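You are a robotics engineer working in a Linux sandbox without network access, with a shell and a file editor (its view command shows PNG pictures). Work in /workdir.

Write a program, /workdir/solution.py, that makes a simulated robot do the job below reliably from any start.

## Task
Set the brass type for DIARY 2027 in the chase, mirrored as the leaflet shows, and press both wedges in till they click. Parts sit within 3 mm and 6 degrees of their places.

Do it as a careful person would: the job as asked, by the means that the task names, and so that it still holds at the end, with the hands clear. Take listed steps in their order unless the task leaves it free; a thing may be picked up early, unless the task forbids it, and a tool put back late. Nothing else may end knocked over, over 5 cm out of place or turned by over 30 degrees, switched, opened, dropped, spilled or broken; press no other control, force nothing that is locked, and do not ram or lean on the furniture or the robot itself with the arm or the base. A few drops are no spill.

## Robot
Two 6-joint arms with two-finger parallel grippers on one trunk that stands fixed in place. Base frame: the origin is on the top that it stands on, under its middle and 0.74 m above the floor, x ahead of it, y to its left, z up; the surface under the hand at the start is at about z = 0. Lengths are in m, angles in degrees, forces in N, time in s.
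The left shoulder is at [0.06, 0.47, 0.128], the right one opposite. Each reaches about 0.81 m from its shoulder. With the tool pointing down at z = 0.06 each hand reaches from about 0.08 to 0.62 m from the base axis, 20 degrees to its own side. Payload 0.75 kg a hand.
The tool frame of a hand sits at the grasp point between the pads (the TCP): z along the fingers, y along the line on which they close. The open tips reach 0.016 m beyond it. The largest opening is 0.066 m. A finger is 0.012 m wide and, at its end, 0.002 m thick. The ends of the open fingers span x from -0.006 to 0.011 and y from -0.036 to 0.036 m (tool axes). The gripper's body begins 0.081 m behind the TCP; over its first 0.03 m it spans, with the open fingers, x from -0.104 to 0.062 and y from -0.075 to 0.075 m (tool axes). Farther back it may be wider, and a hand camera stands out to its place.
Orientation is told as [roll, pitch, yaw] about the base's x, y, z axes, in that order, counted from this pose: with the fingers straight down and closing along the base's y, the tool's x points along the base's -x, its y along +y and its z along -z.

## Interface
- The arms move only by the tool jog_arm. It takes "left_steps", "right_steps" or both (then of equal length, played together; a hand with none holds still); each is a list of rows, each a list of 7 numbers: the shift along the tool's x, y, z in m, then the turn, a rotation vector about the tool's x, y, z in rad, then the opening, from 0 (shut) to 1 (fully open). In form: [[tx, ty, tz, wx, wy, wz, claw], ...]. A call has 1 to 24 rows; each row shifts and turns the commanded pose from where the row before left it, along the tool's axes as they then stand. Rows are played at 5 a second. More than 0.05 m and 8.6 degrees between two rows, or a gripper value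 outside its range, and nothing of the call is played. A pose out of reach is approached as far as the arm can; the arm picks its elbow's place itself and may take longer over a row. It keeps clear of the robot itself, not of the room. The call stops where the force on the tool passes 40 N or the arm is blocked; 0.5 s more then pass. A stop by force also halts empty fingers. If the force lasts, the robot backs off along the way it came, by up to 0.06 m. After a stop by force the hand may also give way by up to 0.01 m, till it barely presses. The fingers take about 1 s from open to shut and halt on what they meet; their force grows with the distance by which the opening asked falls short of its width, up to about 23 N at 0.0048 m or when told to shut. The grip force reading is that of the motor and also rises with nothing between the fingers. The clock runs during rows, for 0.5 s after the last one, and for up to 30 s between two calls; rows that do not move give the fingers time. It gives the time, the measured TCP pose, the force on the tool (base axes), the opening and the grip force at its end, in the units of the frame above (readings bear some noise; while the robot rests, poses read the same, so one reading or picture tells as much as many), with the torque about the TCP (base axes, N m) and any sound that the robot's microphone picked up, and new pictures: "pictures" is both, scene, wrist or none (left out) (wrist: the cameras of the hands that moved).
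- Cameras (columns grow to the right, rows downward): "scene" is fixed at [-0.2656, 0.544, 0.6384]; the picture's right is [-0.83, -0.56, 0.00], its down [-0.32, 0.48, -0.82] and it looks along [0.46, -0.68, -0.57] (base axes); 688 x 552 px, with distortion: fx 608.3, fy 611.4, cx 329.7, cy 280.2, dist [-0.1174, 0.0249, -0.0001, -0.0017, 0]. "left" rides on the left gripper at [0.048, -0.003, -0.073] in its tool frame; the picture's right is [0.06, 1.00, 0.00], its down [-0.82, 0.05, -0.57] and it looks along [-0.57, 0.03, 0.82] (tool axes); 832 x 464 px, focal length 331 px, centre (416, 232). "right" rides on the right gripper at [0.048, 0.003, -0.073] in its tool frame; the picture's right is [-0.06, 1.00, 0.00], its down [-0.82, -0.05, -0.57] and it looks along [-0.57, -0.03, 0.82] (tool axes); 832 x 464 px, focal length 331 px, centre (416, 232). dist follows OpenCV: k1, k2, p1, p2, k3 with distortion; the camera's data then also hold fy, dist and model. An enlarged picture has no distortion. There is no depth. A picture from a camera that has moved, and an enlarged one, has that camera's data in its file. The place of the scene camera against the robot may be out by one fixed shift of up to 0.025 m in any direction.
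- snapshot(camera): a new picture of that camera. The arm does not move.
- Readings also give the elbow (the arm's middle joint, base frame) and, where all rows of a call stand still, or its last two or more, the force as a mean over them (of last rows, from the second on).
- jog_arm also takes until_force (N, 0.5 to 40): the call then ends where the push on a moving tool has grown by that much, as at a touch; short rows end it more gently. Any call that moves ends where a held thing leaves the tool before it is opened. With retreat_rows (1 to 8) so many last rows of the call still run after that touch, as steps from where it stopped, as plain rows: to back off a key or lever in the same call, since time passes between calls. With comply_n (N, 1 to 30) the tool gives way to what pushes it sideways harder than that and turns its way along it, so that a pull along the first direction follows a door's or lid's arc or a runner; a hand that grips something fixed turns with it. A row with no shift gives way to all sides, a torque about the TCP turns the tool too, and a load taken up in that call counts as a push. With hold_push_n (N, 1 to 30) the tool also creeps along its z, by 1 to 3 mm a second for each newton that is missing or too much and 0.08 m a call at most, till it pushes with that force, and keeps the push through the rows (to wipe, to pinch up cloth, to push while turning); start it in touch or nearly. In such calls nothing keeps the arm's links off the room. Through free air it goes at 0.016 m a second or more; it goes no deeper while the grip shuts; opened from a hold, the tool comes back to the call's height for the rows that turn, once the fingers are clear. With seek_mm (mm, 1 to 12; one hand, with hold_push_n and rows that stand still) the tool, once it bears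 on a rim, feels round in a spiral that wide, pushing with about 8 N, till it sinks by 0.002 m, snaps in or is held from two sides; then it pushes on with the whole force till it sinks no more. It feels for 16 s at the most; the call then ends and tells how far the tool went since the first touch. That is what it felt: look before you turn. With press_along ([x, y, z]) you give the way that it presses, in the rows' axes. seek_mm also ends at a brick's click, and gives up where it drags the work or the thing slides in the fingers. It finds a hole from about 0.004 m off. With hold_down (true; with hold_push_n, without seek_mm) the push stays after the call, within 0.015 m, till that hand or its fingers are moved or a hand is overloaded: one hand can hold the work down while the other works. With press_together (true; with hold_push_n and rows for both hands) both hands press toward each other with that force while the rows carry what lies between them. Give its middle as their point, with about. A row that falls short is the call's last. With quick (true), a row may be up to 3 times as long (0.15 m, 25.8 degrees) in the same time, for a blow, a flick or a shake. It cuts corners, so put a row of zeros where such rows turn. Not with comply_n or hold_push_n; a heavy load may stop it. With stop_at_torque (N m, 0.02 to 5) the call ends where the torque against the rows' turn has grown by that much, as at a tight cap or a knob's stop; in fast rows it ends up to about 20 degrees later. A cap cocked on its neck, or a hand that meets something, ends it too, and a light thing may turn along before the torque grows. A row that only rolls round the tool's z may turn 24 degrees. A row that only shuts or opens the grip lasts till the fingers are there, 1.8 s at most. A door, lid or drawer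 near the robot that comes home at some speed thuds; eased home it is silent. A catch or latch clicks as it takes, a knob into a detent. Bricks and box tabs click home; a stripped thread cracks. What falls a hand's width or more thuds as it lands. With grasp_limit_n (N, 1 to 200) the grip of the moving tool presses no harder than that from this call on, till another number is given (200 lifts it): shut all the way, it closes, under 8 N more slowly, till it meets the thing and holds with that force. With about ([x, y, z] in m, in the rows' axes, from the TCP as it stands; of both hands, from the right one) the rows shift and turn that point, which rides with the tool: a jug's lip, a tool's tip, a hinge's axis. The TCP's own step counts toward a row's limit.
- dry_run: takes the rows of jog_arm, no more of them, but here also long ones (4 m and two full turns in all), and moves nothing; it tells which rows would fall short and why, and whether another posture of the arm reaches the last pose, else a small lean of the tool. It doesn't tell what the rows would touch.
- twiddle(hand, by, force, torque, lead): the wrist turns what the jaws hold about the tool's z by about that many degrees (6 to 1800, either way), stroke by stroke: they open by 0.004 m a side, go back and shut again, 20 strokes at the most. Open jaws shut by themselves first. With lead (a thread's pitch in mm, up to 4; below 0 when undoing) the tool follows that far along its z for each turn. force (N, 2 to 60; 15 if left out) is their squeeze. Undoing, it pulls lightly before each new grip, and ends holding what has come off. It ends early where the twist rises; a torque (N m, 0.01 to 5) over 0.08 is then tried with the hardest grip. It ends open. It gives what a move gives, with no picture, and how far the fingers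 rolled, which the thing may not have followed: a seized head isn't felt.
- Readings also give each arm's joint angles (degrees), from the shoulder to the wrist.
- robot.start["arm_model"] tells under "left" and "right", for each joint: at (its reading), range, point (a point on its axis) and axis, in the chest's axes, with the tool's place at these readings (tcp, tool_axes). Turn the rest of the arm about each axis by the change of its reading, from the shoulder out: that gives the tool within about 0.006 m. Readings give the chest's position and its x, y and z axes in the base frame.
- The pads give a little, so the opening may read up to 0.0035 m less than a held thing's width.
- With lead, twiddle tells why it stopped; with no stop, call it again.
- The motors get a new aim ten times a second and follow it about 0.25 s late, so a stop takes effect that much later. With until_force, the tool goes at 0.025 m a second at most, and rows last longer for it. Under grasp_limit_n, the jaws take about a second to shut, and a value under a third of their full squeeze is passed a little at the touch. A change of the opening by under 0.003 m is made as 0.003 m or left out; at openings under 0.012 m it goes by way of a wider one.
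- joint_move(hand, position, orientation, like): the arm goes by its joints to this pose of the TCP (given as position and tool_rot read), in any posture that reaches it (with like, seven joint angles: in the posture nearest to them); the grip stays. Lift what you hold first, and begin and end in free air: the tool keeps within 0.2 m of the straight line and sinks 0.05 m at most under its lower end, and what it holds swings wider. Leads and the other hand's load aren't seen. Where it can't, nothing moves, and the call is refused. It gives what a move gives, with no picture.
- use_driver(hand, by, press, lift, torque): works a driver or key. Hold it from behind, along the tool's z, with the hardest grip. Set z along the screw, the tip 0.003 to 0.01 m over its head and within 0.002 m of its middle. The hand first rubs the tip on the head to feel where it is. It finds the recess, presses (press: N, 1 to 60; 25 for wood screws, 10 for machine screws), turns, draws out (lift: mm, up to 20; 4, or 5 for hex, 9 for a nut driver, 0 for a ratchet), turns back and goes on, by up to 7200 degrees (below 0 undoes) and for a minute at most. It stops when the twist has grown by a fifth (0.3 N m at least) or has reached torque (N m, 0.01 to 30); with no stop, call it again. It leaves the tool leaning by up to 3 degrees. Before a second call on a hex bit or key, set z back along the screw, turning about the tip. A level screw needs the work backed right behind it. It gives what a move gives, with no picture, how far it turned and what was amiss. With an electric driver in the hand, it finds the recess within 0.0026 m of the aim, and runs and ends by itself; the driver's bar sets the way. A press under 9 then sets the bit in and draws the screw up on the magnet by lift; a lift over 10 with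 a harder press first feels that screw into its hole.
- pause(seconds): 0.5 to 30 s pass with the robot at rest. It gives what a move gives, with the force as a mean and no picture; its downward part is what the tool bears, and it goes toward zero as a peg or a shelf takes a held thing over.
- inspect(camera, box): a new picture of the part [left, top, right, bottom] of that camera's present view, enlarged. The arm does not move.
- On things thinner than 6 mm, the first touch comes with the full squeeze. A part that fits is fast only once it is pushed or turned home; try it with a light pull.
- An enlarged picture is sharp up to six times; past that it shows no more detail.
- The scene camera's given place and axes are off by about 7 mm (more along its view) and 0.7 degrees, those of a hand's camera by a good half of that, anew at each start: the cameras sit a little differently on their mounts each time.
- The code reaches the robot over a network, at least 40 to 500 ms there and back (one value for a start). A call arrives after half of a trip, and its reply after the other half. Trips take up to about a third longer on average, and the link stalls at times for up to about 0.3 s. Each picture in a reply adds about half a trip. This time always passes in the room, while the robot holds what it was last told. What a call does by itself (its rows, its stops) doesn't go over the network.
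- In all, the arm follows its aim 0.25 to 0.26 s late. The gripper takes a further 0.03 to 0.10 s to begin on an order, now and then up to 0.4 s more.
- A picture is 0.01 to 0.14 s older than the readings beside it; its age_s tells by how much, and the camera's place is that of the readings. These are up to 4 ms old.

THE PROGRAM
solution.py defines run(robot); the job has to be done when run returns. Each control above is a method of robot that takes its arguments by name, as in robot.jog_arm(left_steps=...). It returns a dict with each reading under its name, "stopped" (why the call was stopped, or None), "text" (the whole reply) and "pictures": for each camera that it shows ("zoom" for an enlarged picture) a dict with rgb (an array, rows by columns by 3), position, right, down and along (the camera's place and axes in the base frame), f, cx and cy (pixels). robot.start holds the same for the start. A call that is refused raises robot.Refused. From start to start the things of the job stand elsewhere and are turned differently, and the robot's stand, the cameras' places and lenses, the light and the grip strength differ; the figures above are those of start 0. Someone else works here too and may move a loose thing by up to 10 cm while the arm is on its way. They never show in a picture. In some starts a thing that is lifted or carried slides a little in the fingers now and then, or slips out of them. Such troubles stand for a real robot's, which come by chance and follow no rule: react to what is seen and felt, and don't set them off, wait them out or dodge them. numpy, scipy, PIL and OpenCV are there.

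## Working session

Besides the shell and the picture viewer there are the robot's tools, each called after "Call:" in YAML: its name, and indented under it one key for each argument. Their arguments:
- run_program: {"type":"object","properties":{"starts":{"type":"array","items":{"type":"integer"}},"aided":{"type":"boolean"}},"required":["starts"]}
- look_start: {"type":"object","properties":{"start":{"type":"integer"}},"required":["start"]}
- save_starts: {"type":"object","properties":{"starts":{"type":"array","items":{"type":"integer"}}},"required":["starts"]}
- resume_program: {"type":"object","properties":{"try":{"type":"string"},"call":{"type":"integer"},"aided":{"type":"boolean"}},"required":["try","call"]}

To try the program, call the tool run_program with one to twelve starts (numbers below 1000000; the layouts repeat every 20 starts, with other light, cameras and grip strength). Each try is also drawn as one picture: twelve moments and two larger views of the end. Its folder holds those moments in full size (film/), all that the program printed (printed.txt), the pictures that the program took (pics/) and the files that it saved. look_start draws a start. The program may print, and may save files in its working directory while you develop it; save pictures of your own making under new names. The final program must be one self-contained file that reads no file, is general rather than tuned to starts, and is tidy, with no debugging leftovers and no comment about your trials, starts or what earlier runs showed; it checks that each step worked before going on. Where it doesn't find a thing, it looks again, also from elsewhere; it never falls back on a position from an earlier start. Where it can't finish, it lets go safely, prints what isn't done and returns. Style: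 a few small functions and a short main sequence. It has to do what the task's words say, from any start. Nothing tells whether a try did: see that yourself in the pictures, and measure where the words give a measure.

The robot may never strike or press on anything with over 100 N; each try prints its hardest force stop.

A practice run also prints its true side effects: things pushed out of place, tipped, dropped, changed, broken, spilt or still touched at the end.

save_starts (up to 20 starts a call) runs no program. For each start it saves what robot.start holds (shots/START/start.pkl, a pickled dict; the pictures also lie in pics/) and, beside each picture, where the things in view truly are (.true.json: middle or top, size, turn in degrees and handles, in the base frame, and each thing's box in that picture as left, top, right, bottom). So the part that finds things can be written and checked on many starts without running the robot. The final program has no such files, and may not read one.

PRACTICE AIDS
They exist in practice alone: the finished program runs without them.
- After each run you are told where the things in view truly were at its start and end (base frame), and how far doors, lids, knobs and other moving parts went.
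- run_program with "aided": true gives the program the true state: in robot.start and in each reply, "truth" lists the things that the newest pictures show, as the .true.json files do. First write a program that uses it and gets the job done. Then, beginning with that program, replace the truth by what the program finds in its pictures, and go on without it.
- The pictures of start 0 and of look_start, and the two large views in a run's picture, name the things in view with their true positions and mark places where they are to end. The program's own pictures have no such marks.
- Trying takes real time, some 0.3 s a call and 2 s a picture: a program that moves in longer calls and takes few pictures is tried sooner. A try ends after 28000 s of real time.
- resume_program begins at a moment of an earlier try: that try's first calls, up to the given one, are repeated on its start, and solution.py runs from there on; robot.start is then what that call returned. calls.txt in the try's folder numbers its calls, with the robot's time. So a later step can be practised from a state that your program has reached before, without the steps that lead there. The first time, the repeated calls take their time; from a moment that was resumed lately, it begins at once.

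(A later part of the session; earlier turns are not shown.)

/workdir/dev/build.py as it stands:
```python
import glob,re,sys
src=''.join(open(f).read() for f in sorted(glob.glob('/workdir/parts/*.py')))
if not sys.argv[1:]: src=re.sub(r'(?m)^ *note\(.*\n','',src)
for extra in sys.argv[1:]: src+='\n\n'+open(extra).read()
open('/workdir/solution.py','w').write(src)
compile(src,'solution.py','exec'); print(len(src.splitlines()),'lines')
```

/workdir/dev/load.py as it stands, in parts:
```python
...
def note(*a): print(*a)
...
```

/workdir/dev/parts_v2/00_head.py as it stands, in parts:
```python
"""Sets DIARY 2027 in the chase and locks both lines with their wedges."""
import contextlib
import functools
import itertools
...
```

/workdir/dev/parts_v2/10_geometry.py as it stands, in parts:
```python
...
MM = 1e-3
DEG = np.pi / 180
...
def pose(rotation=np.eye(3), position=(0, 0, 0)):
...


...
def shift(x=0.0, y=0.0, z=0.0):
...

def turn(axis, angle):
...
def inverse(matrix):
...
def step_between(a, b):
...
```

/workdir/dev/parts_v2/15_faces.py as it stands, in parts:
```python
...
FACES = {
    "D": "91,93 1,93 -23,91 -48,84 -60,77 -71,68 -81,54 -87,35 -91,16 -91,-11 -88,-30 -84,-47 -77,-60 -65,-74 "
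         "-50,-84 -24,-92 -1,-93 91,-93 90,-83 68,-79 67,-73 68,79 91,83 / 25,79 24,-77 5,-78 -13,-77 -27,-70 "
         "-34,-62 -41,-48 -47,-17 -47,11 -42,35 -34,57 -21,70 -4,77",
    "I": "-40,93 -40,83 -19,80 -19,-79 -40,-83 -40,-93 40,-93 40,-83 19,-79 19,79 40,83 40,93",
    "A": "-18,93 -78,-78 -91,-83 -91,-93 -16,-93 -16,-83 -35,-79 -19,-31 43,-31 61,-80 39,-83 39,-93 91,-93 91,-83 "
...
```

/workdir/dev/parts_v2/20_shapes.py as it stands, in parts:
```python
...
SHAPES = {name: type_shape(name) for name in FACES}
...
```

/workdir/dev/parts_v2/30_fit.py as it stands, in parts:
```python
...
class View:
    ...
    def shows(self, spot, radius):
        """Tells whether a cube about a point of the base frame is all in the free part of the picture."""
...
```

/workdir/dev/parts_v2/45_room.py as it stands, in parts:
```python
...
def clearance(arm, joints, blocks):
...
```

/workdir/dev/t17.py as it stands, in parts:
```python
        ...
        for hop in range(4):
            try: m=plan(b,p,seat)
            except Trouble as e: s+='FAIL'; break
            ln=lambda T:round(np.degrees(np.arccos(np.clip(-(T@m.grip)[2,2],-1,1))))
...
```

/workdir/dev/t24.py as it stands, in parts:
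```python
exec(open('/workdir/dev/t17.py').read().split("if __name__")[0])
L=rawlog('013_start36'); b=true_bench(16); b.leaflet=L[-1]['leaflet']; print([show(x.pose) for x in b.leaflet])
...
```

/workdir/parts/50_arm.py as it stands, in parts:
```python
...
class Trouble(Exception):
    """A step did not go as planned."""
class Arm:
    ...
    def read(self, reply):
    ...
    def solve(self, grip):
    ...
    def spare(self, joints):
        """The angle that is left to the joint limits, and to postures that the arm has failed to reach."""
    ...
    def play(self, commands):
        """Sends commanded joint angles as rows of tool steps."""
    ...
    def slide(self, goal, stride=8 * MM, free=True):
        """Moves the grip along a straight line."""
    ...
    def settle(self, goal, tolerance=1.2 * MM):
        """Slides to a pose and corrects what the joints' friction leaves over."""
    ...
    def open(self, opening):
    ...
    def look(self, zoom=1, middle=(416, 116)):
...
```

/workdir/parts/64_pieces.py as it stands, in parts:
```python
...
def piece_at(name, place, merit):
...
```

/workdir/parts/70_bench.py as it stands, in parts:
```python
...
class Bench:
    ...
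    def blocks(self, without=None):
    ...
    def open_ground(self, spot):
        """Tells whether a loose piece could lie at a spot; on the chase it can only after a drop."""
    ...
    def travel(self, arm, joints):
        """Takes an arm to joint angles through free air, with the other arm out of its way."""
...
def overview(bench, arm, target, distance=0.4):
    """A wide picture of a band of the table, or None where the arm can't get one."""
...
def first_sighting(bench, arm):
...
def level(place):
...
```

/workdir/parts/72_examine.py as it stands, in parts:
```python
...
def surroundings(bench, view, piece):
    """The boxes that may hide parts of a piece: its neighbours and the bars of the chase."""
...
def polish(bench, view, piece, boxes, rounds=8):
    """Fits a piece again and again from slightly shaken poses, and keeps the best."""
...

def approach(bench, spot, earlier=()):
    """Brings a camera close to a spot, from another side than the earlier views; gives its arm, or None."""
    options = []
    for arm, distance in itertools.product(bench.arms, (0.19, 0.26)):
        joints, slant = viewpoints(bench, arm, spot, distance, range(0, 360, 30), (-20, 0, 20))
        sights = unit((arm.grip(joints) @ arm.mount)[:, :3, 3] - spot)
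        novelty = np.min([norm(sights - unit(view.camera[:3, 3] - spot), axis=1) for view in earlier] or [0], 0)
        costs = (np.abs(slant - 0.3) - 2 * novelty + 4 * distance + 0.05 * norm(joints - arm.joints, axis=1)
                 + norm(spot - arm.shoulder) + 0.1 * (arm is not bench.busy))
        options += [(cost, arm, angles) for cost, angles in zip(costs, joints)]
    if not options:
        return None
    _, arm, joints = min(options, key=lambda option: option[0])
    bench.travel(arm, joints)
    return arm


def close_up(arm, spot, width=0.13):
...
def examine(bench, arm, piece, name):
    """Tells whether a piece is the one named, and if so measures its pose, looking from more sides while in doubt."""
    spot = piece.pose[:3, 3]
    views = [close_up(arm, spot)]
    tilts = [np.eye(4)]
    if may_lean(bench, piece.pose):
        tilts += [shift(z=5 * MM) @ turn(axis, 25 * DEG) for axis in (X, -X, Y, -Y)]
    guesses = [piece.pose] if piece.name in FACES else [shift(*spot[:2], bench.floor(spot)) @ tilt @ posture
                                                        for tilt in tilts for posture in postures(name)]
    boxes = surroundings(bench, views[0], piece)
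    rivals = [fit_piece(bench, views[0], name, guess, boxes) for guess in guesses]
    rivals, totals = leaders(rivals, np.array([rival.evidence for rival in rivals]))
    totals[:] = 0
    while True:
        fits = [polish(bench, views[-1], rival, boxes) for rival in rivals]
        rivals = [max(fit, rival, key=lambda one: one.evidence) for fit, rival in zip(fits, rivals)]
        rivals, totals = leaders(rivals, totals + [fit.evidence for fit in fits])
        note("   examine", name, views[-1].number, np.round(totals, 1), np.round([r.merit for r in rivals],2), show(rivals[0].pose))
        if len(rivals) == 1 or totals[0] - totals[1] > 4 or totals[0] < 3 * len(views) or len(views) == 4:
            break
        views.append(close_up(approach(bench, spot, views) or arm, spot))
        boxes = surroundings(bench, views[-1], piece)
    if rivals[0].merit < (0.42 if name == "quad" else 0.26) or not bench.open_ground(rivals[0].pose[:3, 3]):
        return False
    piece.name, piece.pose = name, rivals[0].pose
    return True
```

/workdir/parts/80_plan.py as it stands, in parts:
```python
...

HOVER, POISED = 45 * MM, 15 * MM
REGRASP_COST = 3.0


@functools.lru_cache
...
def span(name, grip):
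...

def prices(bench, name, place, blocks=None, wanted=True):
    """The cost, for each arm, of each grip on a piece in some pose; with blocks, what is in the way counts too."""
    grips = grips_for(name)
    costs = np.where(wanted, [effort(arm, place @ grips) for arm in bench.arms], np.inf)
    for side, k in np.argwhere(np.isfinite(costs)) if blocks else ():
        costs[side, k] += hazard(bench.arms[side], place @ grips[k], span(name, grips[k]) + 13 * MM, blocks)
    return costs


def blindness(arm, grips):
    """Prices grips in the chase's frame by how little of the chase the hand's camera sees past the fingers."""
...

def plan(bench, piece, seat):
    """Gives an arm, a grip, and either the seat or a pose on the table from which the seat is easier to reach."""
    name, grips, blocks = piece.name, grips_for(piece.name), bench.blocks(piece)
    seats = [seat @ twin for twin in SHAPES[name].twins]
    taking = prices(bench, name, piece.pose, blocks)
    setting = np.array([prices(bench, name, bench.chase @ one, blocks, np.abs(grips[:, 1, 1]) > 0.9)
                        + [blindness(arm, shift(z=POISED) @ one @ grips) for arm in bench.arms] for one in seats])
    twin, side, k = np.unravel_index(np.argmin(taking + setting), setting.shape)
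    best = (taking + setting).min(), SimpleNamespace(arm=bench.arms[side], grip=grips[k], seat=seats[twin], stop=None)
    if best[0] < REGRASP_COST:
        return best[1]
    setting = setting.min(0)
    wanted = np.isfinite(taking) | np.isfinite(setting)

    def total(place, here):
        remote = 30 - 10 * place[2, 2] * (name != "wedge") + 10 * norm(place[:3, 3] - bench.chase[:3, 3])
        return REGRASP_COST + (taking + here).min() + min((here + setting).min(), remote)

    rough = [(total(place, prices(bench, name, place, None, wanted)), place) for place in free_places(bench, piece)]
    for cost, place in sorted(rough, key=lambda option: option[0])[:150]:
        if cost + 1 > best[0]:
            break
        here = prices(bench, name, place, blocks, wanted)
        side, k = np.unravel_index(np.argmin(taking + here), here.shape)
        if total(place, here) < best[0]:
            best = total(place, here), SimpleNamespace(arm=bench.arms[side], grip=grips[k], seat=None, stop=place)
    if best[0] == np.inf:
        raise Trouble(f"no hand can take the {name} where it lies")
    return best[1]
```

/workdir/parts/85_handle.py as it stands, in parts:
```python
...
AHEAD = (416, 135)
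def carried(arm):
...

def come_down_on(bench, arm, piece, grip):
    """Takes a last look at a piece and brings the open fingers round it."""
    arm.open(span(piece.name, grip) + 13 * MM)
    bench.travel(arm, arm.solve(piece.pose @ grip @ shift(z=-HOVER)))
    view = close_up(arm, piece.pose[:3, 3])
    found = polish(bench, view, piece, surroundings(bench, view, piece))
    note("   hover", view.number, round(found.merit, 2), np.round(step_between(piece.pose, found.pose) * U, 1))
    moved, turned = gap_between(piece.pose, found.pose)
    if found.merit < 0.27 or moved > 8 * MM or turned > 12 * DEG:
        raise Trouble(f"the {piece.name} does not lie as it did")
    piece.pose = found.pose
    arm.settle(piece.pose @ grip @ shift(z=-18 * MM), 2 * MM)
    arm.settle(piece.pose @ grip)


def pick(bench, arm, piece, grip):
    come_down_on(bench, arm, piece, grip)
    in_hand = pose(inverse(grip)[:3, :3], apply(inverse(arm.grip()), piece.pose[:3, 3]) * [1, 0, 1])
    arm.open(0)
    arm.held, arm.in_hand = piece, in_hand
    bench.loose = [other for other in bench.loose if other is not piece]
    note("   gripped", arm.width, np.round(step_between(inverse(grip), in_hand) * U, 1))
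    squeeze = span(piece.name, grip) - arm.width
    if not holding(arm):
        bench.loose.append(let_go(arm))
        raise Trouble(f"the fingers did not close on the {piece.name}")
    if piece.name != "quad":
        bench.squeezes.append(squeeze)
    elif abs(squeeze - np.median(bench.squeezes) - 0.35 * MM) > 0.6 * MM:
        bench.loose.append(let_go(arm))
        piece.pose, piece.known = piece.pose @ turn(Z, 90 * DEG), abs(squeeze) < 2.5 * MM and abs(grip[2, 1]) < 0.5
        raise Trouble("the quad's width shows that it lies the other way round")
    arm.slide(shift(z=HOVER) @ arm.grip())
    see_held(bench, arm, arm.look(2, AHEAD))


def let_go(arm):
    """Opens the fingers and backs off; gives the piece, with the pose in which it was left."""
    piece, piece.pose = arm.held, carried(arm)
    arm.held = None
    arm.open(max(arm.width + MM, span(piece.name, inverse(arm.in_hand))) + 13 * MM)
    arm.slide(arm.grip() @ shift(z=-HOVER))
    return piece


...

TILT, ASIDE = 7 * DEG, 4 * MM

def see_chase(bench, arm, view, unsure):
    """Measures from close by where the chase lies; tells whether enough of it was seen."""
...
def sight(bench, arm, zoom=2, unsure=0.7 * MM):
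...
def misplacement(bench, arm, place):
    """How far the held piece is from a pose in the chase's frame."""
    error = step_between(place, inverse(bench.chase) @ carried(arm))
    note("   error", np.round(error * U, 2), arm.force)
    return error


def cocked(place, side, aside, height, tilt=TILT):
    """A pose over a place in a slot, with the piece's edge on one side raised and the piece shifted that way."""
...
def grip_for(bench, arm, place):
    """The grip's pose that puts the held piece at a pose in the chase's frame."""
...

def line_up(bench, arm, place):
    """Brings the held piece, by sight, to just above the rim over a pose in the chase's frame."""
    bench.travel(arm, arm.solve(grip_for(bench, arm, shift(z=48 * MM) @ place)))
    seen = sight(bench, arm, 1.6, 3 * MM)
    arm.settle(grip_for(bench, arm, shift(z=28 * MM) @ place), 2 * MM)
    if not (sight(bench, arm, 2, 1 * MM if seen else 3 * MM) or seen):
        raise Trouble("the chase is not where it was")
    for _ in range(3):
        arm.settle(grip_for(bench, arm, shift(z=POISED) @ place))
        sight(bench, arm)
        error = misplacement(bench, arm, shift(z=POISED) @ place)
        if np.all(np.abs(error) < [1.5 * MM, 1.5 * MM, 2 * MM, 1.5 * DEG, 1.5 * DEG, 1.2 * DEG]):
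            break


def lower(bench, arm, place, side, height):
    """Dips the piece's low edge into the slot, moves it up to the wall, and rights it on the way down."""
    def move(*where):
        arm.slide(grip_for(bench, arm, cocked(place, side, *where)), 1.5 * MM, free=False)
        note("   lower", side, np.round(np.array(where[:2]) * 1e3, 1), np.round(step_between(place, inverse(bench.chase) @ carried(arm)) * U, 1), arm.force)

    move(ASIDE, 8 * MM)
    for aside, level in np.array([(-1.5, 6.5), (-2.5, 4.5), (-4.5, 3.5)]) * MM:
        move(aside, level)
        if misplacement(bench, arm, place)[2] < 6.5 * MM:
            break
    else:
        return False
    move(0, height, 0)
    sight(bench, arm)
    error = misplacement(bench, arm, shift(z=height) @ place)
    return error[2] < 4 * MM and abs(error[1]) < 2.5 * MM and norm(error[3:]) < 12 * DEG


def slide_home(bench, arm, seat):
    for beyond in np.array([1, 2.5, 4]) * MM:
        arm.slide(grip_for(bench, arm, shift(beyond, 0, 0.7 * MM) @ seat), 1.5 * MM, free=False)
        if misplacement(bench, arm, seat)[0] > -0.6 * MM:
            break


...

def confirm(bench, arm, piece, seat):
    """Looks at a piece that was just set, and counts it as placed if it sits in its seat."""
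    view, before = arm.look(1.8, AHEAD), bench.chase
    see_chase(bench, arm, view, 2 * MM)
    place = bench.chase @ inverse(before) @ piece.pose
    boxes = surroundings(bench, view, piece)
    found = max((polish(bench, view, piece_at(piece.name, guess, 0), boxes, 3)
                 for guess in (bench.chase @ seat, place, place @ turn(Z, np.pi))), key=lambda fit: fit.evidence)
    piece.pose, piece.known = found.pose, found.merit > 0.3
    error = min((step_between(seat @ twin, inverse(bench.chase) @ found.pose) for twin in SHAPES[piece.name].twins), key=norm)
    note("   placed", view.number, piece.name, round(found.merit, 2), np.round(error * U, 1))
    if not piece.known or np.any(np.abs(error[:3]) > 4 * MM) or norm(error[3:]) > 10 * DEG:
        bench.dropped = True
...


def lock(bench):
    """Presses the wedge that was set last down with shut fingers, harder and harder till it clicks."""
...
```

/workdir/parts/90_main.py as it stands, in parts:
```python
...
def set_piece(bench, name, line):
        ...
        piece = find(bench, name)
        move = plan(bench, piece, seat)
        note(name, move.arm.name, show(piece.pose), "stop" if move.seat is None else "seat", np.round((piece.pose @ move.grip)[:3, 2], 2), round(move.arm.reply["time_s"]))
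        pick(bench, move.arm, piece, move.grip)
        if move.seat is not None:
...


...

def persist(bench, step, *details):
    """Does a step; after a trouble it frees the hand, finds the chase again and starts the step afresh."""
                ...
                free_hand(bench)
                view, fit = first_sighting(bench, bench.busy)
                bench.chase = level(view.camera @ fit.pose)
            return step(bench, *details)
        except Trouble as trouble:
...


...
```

View /workdir/pics/a.png

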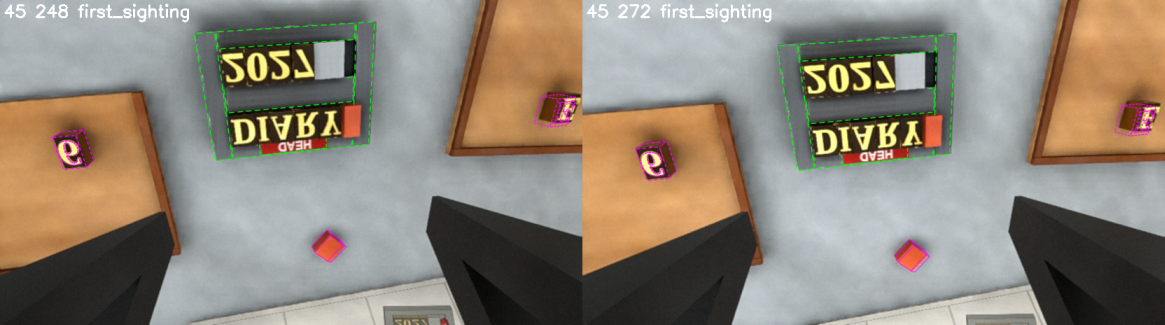

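```bash
cd /workdir; cat > dev/ed.py <<'E'
def sub(f,a,b):
    s=open(f).read(); assert s.count(a)==1,(f,a,s.count(a)); open(f,'w').write(s.replace(a,b))
def between(f,a,b,new):
    s=open(f).read(); i=s.index(a); j=s.index(b,i); open(f,'w').write(s[:i]+new+s[j:])
E
python - <<'E'
exec(open('dev/ed.py').read())
f='parts/85_handle.py'
sub(f,'TILT, ASIDE = 7 * DEG, 4 * MM','TILT, ASIDE, DIPPED = 9 * DEG, 4 * MM, 9.7 * MM')
between(f,'def line_up(','    if not (sight(','''def vantage(bench, arm, place):
    """Joint angles, high over a pose in the chase's frame, from which the camera sees the chase past the fingers."""
    offsets = np.array(list(itertools.product(range(-60, 61, 30), (-30, 0, 30), [48]))) * MM
    grips = np.array([shift(*offset) for offset in offsets]) @ place @ inverse(arm.in_hand)
    joints = arm.solve(bench.chase @ grips)
    barred = (arm.spare(joints) < 0) | (clearance(arm, joints, bench.blocks()) < 5 * MM)
    return joints[np.argmin(blindness(arm, grips) + 10 * norm(offsets[:, :2], axis=1) + 10 * barred)]


def line_up(bench, arm, place):
    """Brings the held piece, by sight, to just above the rim over a pose in the chase's frame."""
    bench.travel(arm, vantage(bench, arm, place))
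    seen = sight(bench, arm, 1.6, 3 * MM)
    arm.settle(grip_for(bench, arm, shift(z=30 * MM) @ place), 2 * MM)
''')
between(f,'def lower(','def slide_home(','''def lower(bench, arm, place, side, height):
    """Dips the piece's low edge into the slot, moves it up to the wall, and rights it on the way down."""
    def move(*where):
        arm.slide(grip_for(bench, arm, cocked(place, side, *where)), 1.5 * MM, free=False)
        note("   lower", side, np.round(np.array(where[:2]) * 1e3, 1), np.round(step_between(place, inverse(bench.chase) @ carried(arm)) * U, 1), arm.force)
        return misplacement(bench, arm, place)[2]

    for deeper in (0, 1.5 * MM, 3 * MM):
        if move(ASIDE, DIPPED - deeper) < DIPPED + 0.6 * MM:
            break
    for beyond in (2 * MM, 3 * MM, 4 * MM):
        move(-beyond, DIPPED)
        reached = move(-0.7 * MM, 5 * MM, 0.7 * TILT)
        if not 7.3 * MM < reached < 10.3 * MM:
            break
    if reached > 7.3 * MM:
        return False
    move(0, height, 0)
    sight(bench, arm)
    error = misplacement(bench, arm, shift(z=height) @ place)
    return error[2] < 4 * MM and abs(error[1]) < 2.5 * MM and norm(error[3:]) < 12 * DEG


''')
sub(f,'''    error = step_between(place, inverse(bench.chase) @ carried(arm))
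    note("   error", np.round(error * U, 2), arm.force)
    return error
''','''    return step_between(place, inverse(bench.chase) @ carried(arm))
''')
sub(f,'''        error = misplacement(bench, arm, shift(z=POISED) @ place)
''','''        error = misplacement(bench, arm, shift(z=POISED) @ place)
        note("   error", np.round(error * U, 2))
''')
sub(f,'''        if misplacement(bench, arm, seat)[0] > -0.6 * MM:''','''        note("   home", np.round(misplacement(bench, arm, seat) * U, 1), arm.force)
        if misplacement(bench, arm, seat)[0] > -0.6 * MM:''')
between(f,'def confirm(','def lock(','''def seated(bench, view, piece, seat):
    """Measures a piece that was just set; gives how far it stands short of its seat, or None if it isn't in it."""
    before = bench.chase
    see_chase(bench, view.arm, view, 2 * MM)
    place = bench.chase @ inverse(before) @ piece.pose
    boxes = surroundings(bench, view, piece)
    found = max((polish(bench, view, piece_at(piece.name, guess, 0), boxes, 3)
                 for guess in (bench.chase @ seat, place, place @ turn(Z, np.pi))), key=lambda fit: fit.evidence)
    piece.pose = found.pose
    error = min((step_between(seat @ twin, inverse(bench.chase) @ found.pose) for twin in SHAPES[piece.name].twins), key=norm)
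    note("   placed", view.number, piece.name, round(found.merit, 2), np.round(error * U, 1))
    piece.known = found.merit > 0.3
    if piece.known and np.all(np.abs(error[:3]) < 4 * MM) and norm(error[3:]) < 10 * DEG:
        return max(-error[0], 0)


def confirm(bench, arm, piece, seat):
    """Counts a piece as placed once it is seen in its seat, if need be from a second viewpoint."""
    short = seated(bench, arm.look(1.8, AHEAD), piece, seat)
    if short is None:
        spot = (bench.chase @ seat)[:3, 3]
        short = seated(bench, close_up(approach(bench, spot) or arm, spot, 0.2), piece, seat)
    if short is None:
        bench.dropped = True
        raise Trouble(f"the {piece.name} does not sit in its place")
    piece.pose = shift(-short) @ seat
    bench.loose = [other for other in bench.loose if other is not piece]
    bench.placed.append(piece)


''')
sub(f,'''def come_down_on(bench, arm, piece, grip):
    """Takes a last look at a piece and brings the open fingers round it."""
    arm.open(span(piece.name, grip) + 13 * MM)''','''def come_down_on(bench, arm, piece, grip, play):
    """Takes a last look at a piece and brings the fingers round it, opened wider than it by some play."""
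    arm.open(span(piece.name, grip) + play)''')
sub(f,'''def pick(bench, arm, piece, grip):
    come_down_on(bench, arm, piece, grip)''','''def pick(bench, arm, piece, grip, play):
    come_down_on(bench, arm, piece, grip, play)''')
sub(f,'''span(piece.name, inverse(arm.in_hand))) + 13 * MM)''','''span(piece.name, inverse(arm.in_hand))) + PLAY)''')
f='parts/80_plan.py'
sub(f,'HOVER, POISED = 45 * MM, 15 * MM','HOVER, POISED, PLAY = 45 * MM, 15 * MM, 13 * MM')
sub(f,'def prices(bench, name, place, blocks=None, wanted=True):','def prices(bench, name, place, blocks=None, wanted=True, play=PLAY):')
sub(f,'span(name, grips[k]) + 13 * MM, blocks)','span(name, grips[k]) + play, blocks)')
sub(f,'''def plan(bench, piece, seat):
    """Gives an arm, a grip, and either the seat or a pose on the table from which the seat is easier to reach."""''','''def plan(bench, piece, seat, play):
    """Gives an arm, a grip, and either the seat or a pose on the table from which the seat is easier to reach."""''')
sub(f,'taking = prices(bench, name, piece.pose, blocks)','taking = prices(bench, name, piece.pose, blocks, play=play)')
sub(f,'''    best = (taking + setting).min(), SimpleNamespace(arm=bench.arms[side], grip=grips[k], seat=seats[twin], stop=None)
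''','''    best = (taking + setting).min(), Move(bench.arms[side], grips[k], play, seat=seats[twin], stop=None)
''')
sub(f,'SimpleNamespace(arm=bench.arms[side], grip=grips[k], seat=None, stop=place)','Move(bench.arms[side], grips[k], play, seat=None, stop=place)')
sub(f,'''    if best[0] == np.inf:
        raise Trouble(f"no hand can take the {name} where it lies")
    return best[1]''','''    return best[1] if best[0] < np.inf else None''')
sub(f,'''        if cost + 1 > best[0]:''','''        if cost + 1 >= best[0]:''')
sub(f,'REGRASP_COST = 3.0\n','REGRASP_COST = 3.0\nMove = collections.namedtuple("Move", "arm grip play seat stop")\n')
sub('parts/00_head.py','import contextlib\n','import collections\nimport contextlib\n')
f='parts/90_main.py'
sub(f,'''        move = plan(bench, piece, seat)
''','''        move = plan(bench, piece, seat, PLAY) or plan(bench, piece, seat, PLAY / 2)
        if not move:
            raise Trouble(f"no hand can take the {name} where it lies")
''')
sub(f,'pick(bench, move.arm, piece, move.grip)','pick(bench, move.arm, piece, move.grip, move.play)')
sub(f,'''                view, fit = first_sighting(bench, bench.busy)
                bench.chase = level(view.camera @ fit.pose)
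''','''                find_chase_again(bench, bench.busy)
''')
sub(f,'''def persist(''','''def find_chase_again(bench, arm):
    view = bench.chase is not None and overview(bench, arm, bench.chase[:3, 3], 0.3)
    if not (view and see_chase(bench, arm, view, 3 * MM)):
        view, fit = first_sighting(bench, arm)
        bench.chase = level(view.camera @ fit.pose)


def persist(''')
f='parts/72_examine.py'
sub(f,'''    if rivals[0].merit < (0.42 if name == "quad" else 0.26) or not bench.open_ground(rivals[0].pose[:3, 3]):
        return False
    piece.name, piece.pose = name, rivals[0].pose''','''    best = rivals[0]
    needed = 0.42 if name == "quad" else 0.17 if name in FACES and best.pose[2, 2] < 0.7 else 0.26
    if best.merit < needed or not bench.open_ground(best.pose[:3, 3]):
        return False
    piece.name, piece.pose = name, best.pose''')
sub('dev/t17.py','''            try: m=plan(b,p,seat)
            except Trouble as e: s+='FAIL'; break''','''            m=plan(b,p,seat,PLAY)
            if not m: s+='FAIL'; break''')
E
sed -n '/def come_down_on/,/arm.settle(piece.pose @ grip)$/p' parts/85_handle.py; python dev/build.py dev/logging.inc; python dev/t17.py 5
```

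```text
def come_down_on(bench, arm, piece, grip, play):
    """Takes a last look at a piece and brings the fingers round it, opened wider than it by some play."""
    arm.open(span(piece.name, grip) + play)
    bench.travel(arm, arm.solve(piece.pose @ grip @ shift(z=-HOVER)))
    view = close_up(arm, piece.pose[:3, 3])
    found = polish(bench, view, piece, surroundings(bench, view, piece))
    note("   hover", view.number, round(found.merit, 2), np.round(step_between(piece.pose, found.pose) * U, 1))
    moved, turned = gap_between(piece.pose, found.pose)
    if found.merit < 0.27 or moved > 8 * MM or turned > 12 * DEG:
        raise Trouble(f"the {piece.name} does not lie as it did")
    piece.pose = found.pose
    arm.settle(piece.pose @ grip @ shift(z=-18 * MM), 2 * MM)
    arm.settle(piece.pose @ grip)
1738 lines
5 D:r0 I:l0 A:l0 R:r20>(0.15,0.02)l0 Y:l5 2:r0 0:r0 2:r0 7:r0 quad:r0 wedge:r45 wedge:r0>(0.20,-0.08)l40/50 8 s
```

```bash
cd /workdir; python - <<'E'
exec(open('dev/ed.py').read())
f='parts/72_examine.py'
sub(f,'''    needed = 0.42 if name == "quad" else 0.17 if name in FACES and best.pose[2, 2] < 0.7 else 0.26
    if best.merit < needed or not bench.open_ground(best.pose[:3, 3]):''','''    if not (believable(best) and bench.open_ground(best.pose[:3, 3])) or (name == "quad" and best.merit < 0.42):''')
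sub(f,'''def approach(''','''def believable(found):
    """Less of a fit will do for a type that lies on its side, whose face hardly shows."""
    return found.merit > (0.17 if found.name in FACES and found.pose[2, 2] < 0.7 else 0.26)


def approach(''')
sub('parts/85_handle.py','if found.merit < 0.27 or moved','if not believable(found) or moved')
E
python dev/build.py dev/logging.inc
```

```text
1742 lines
```

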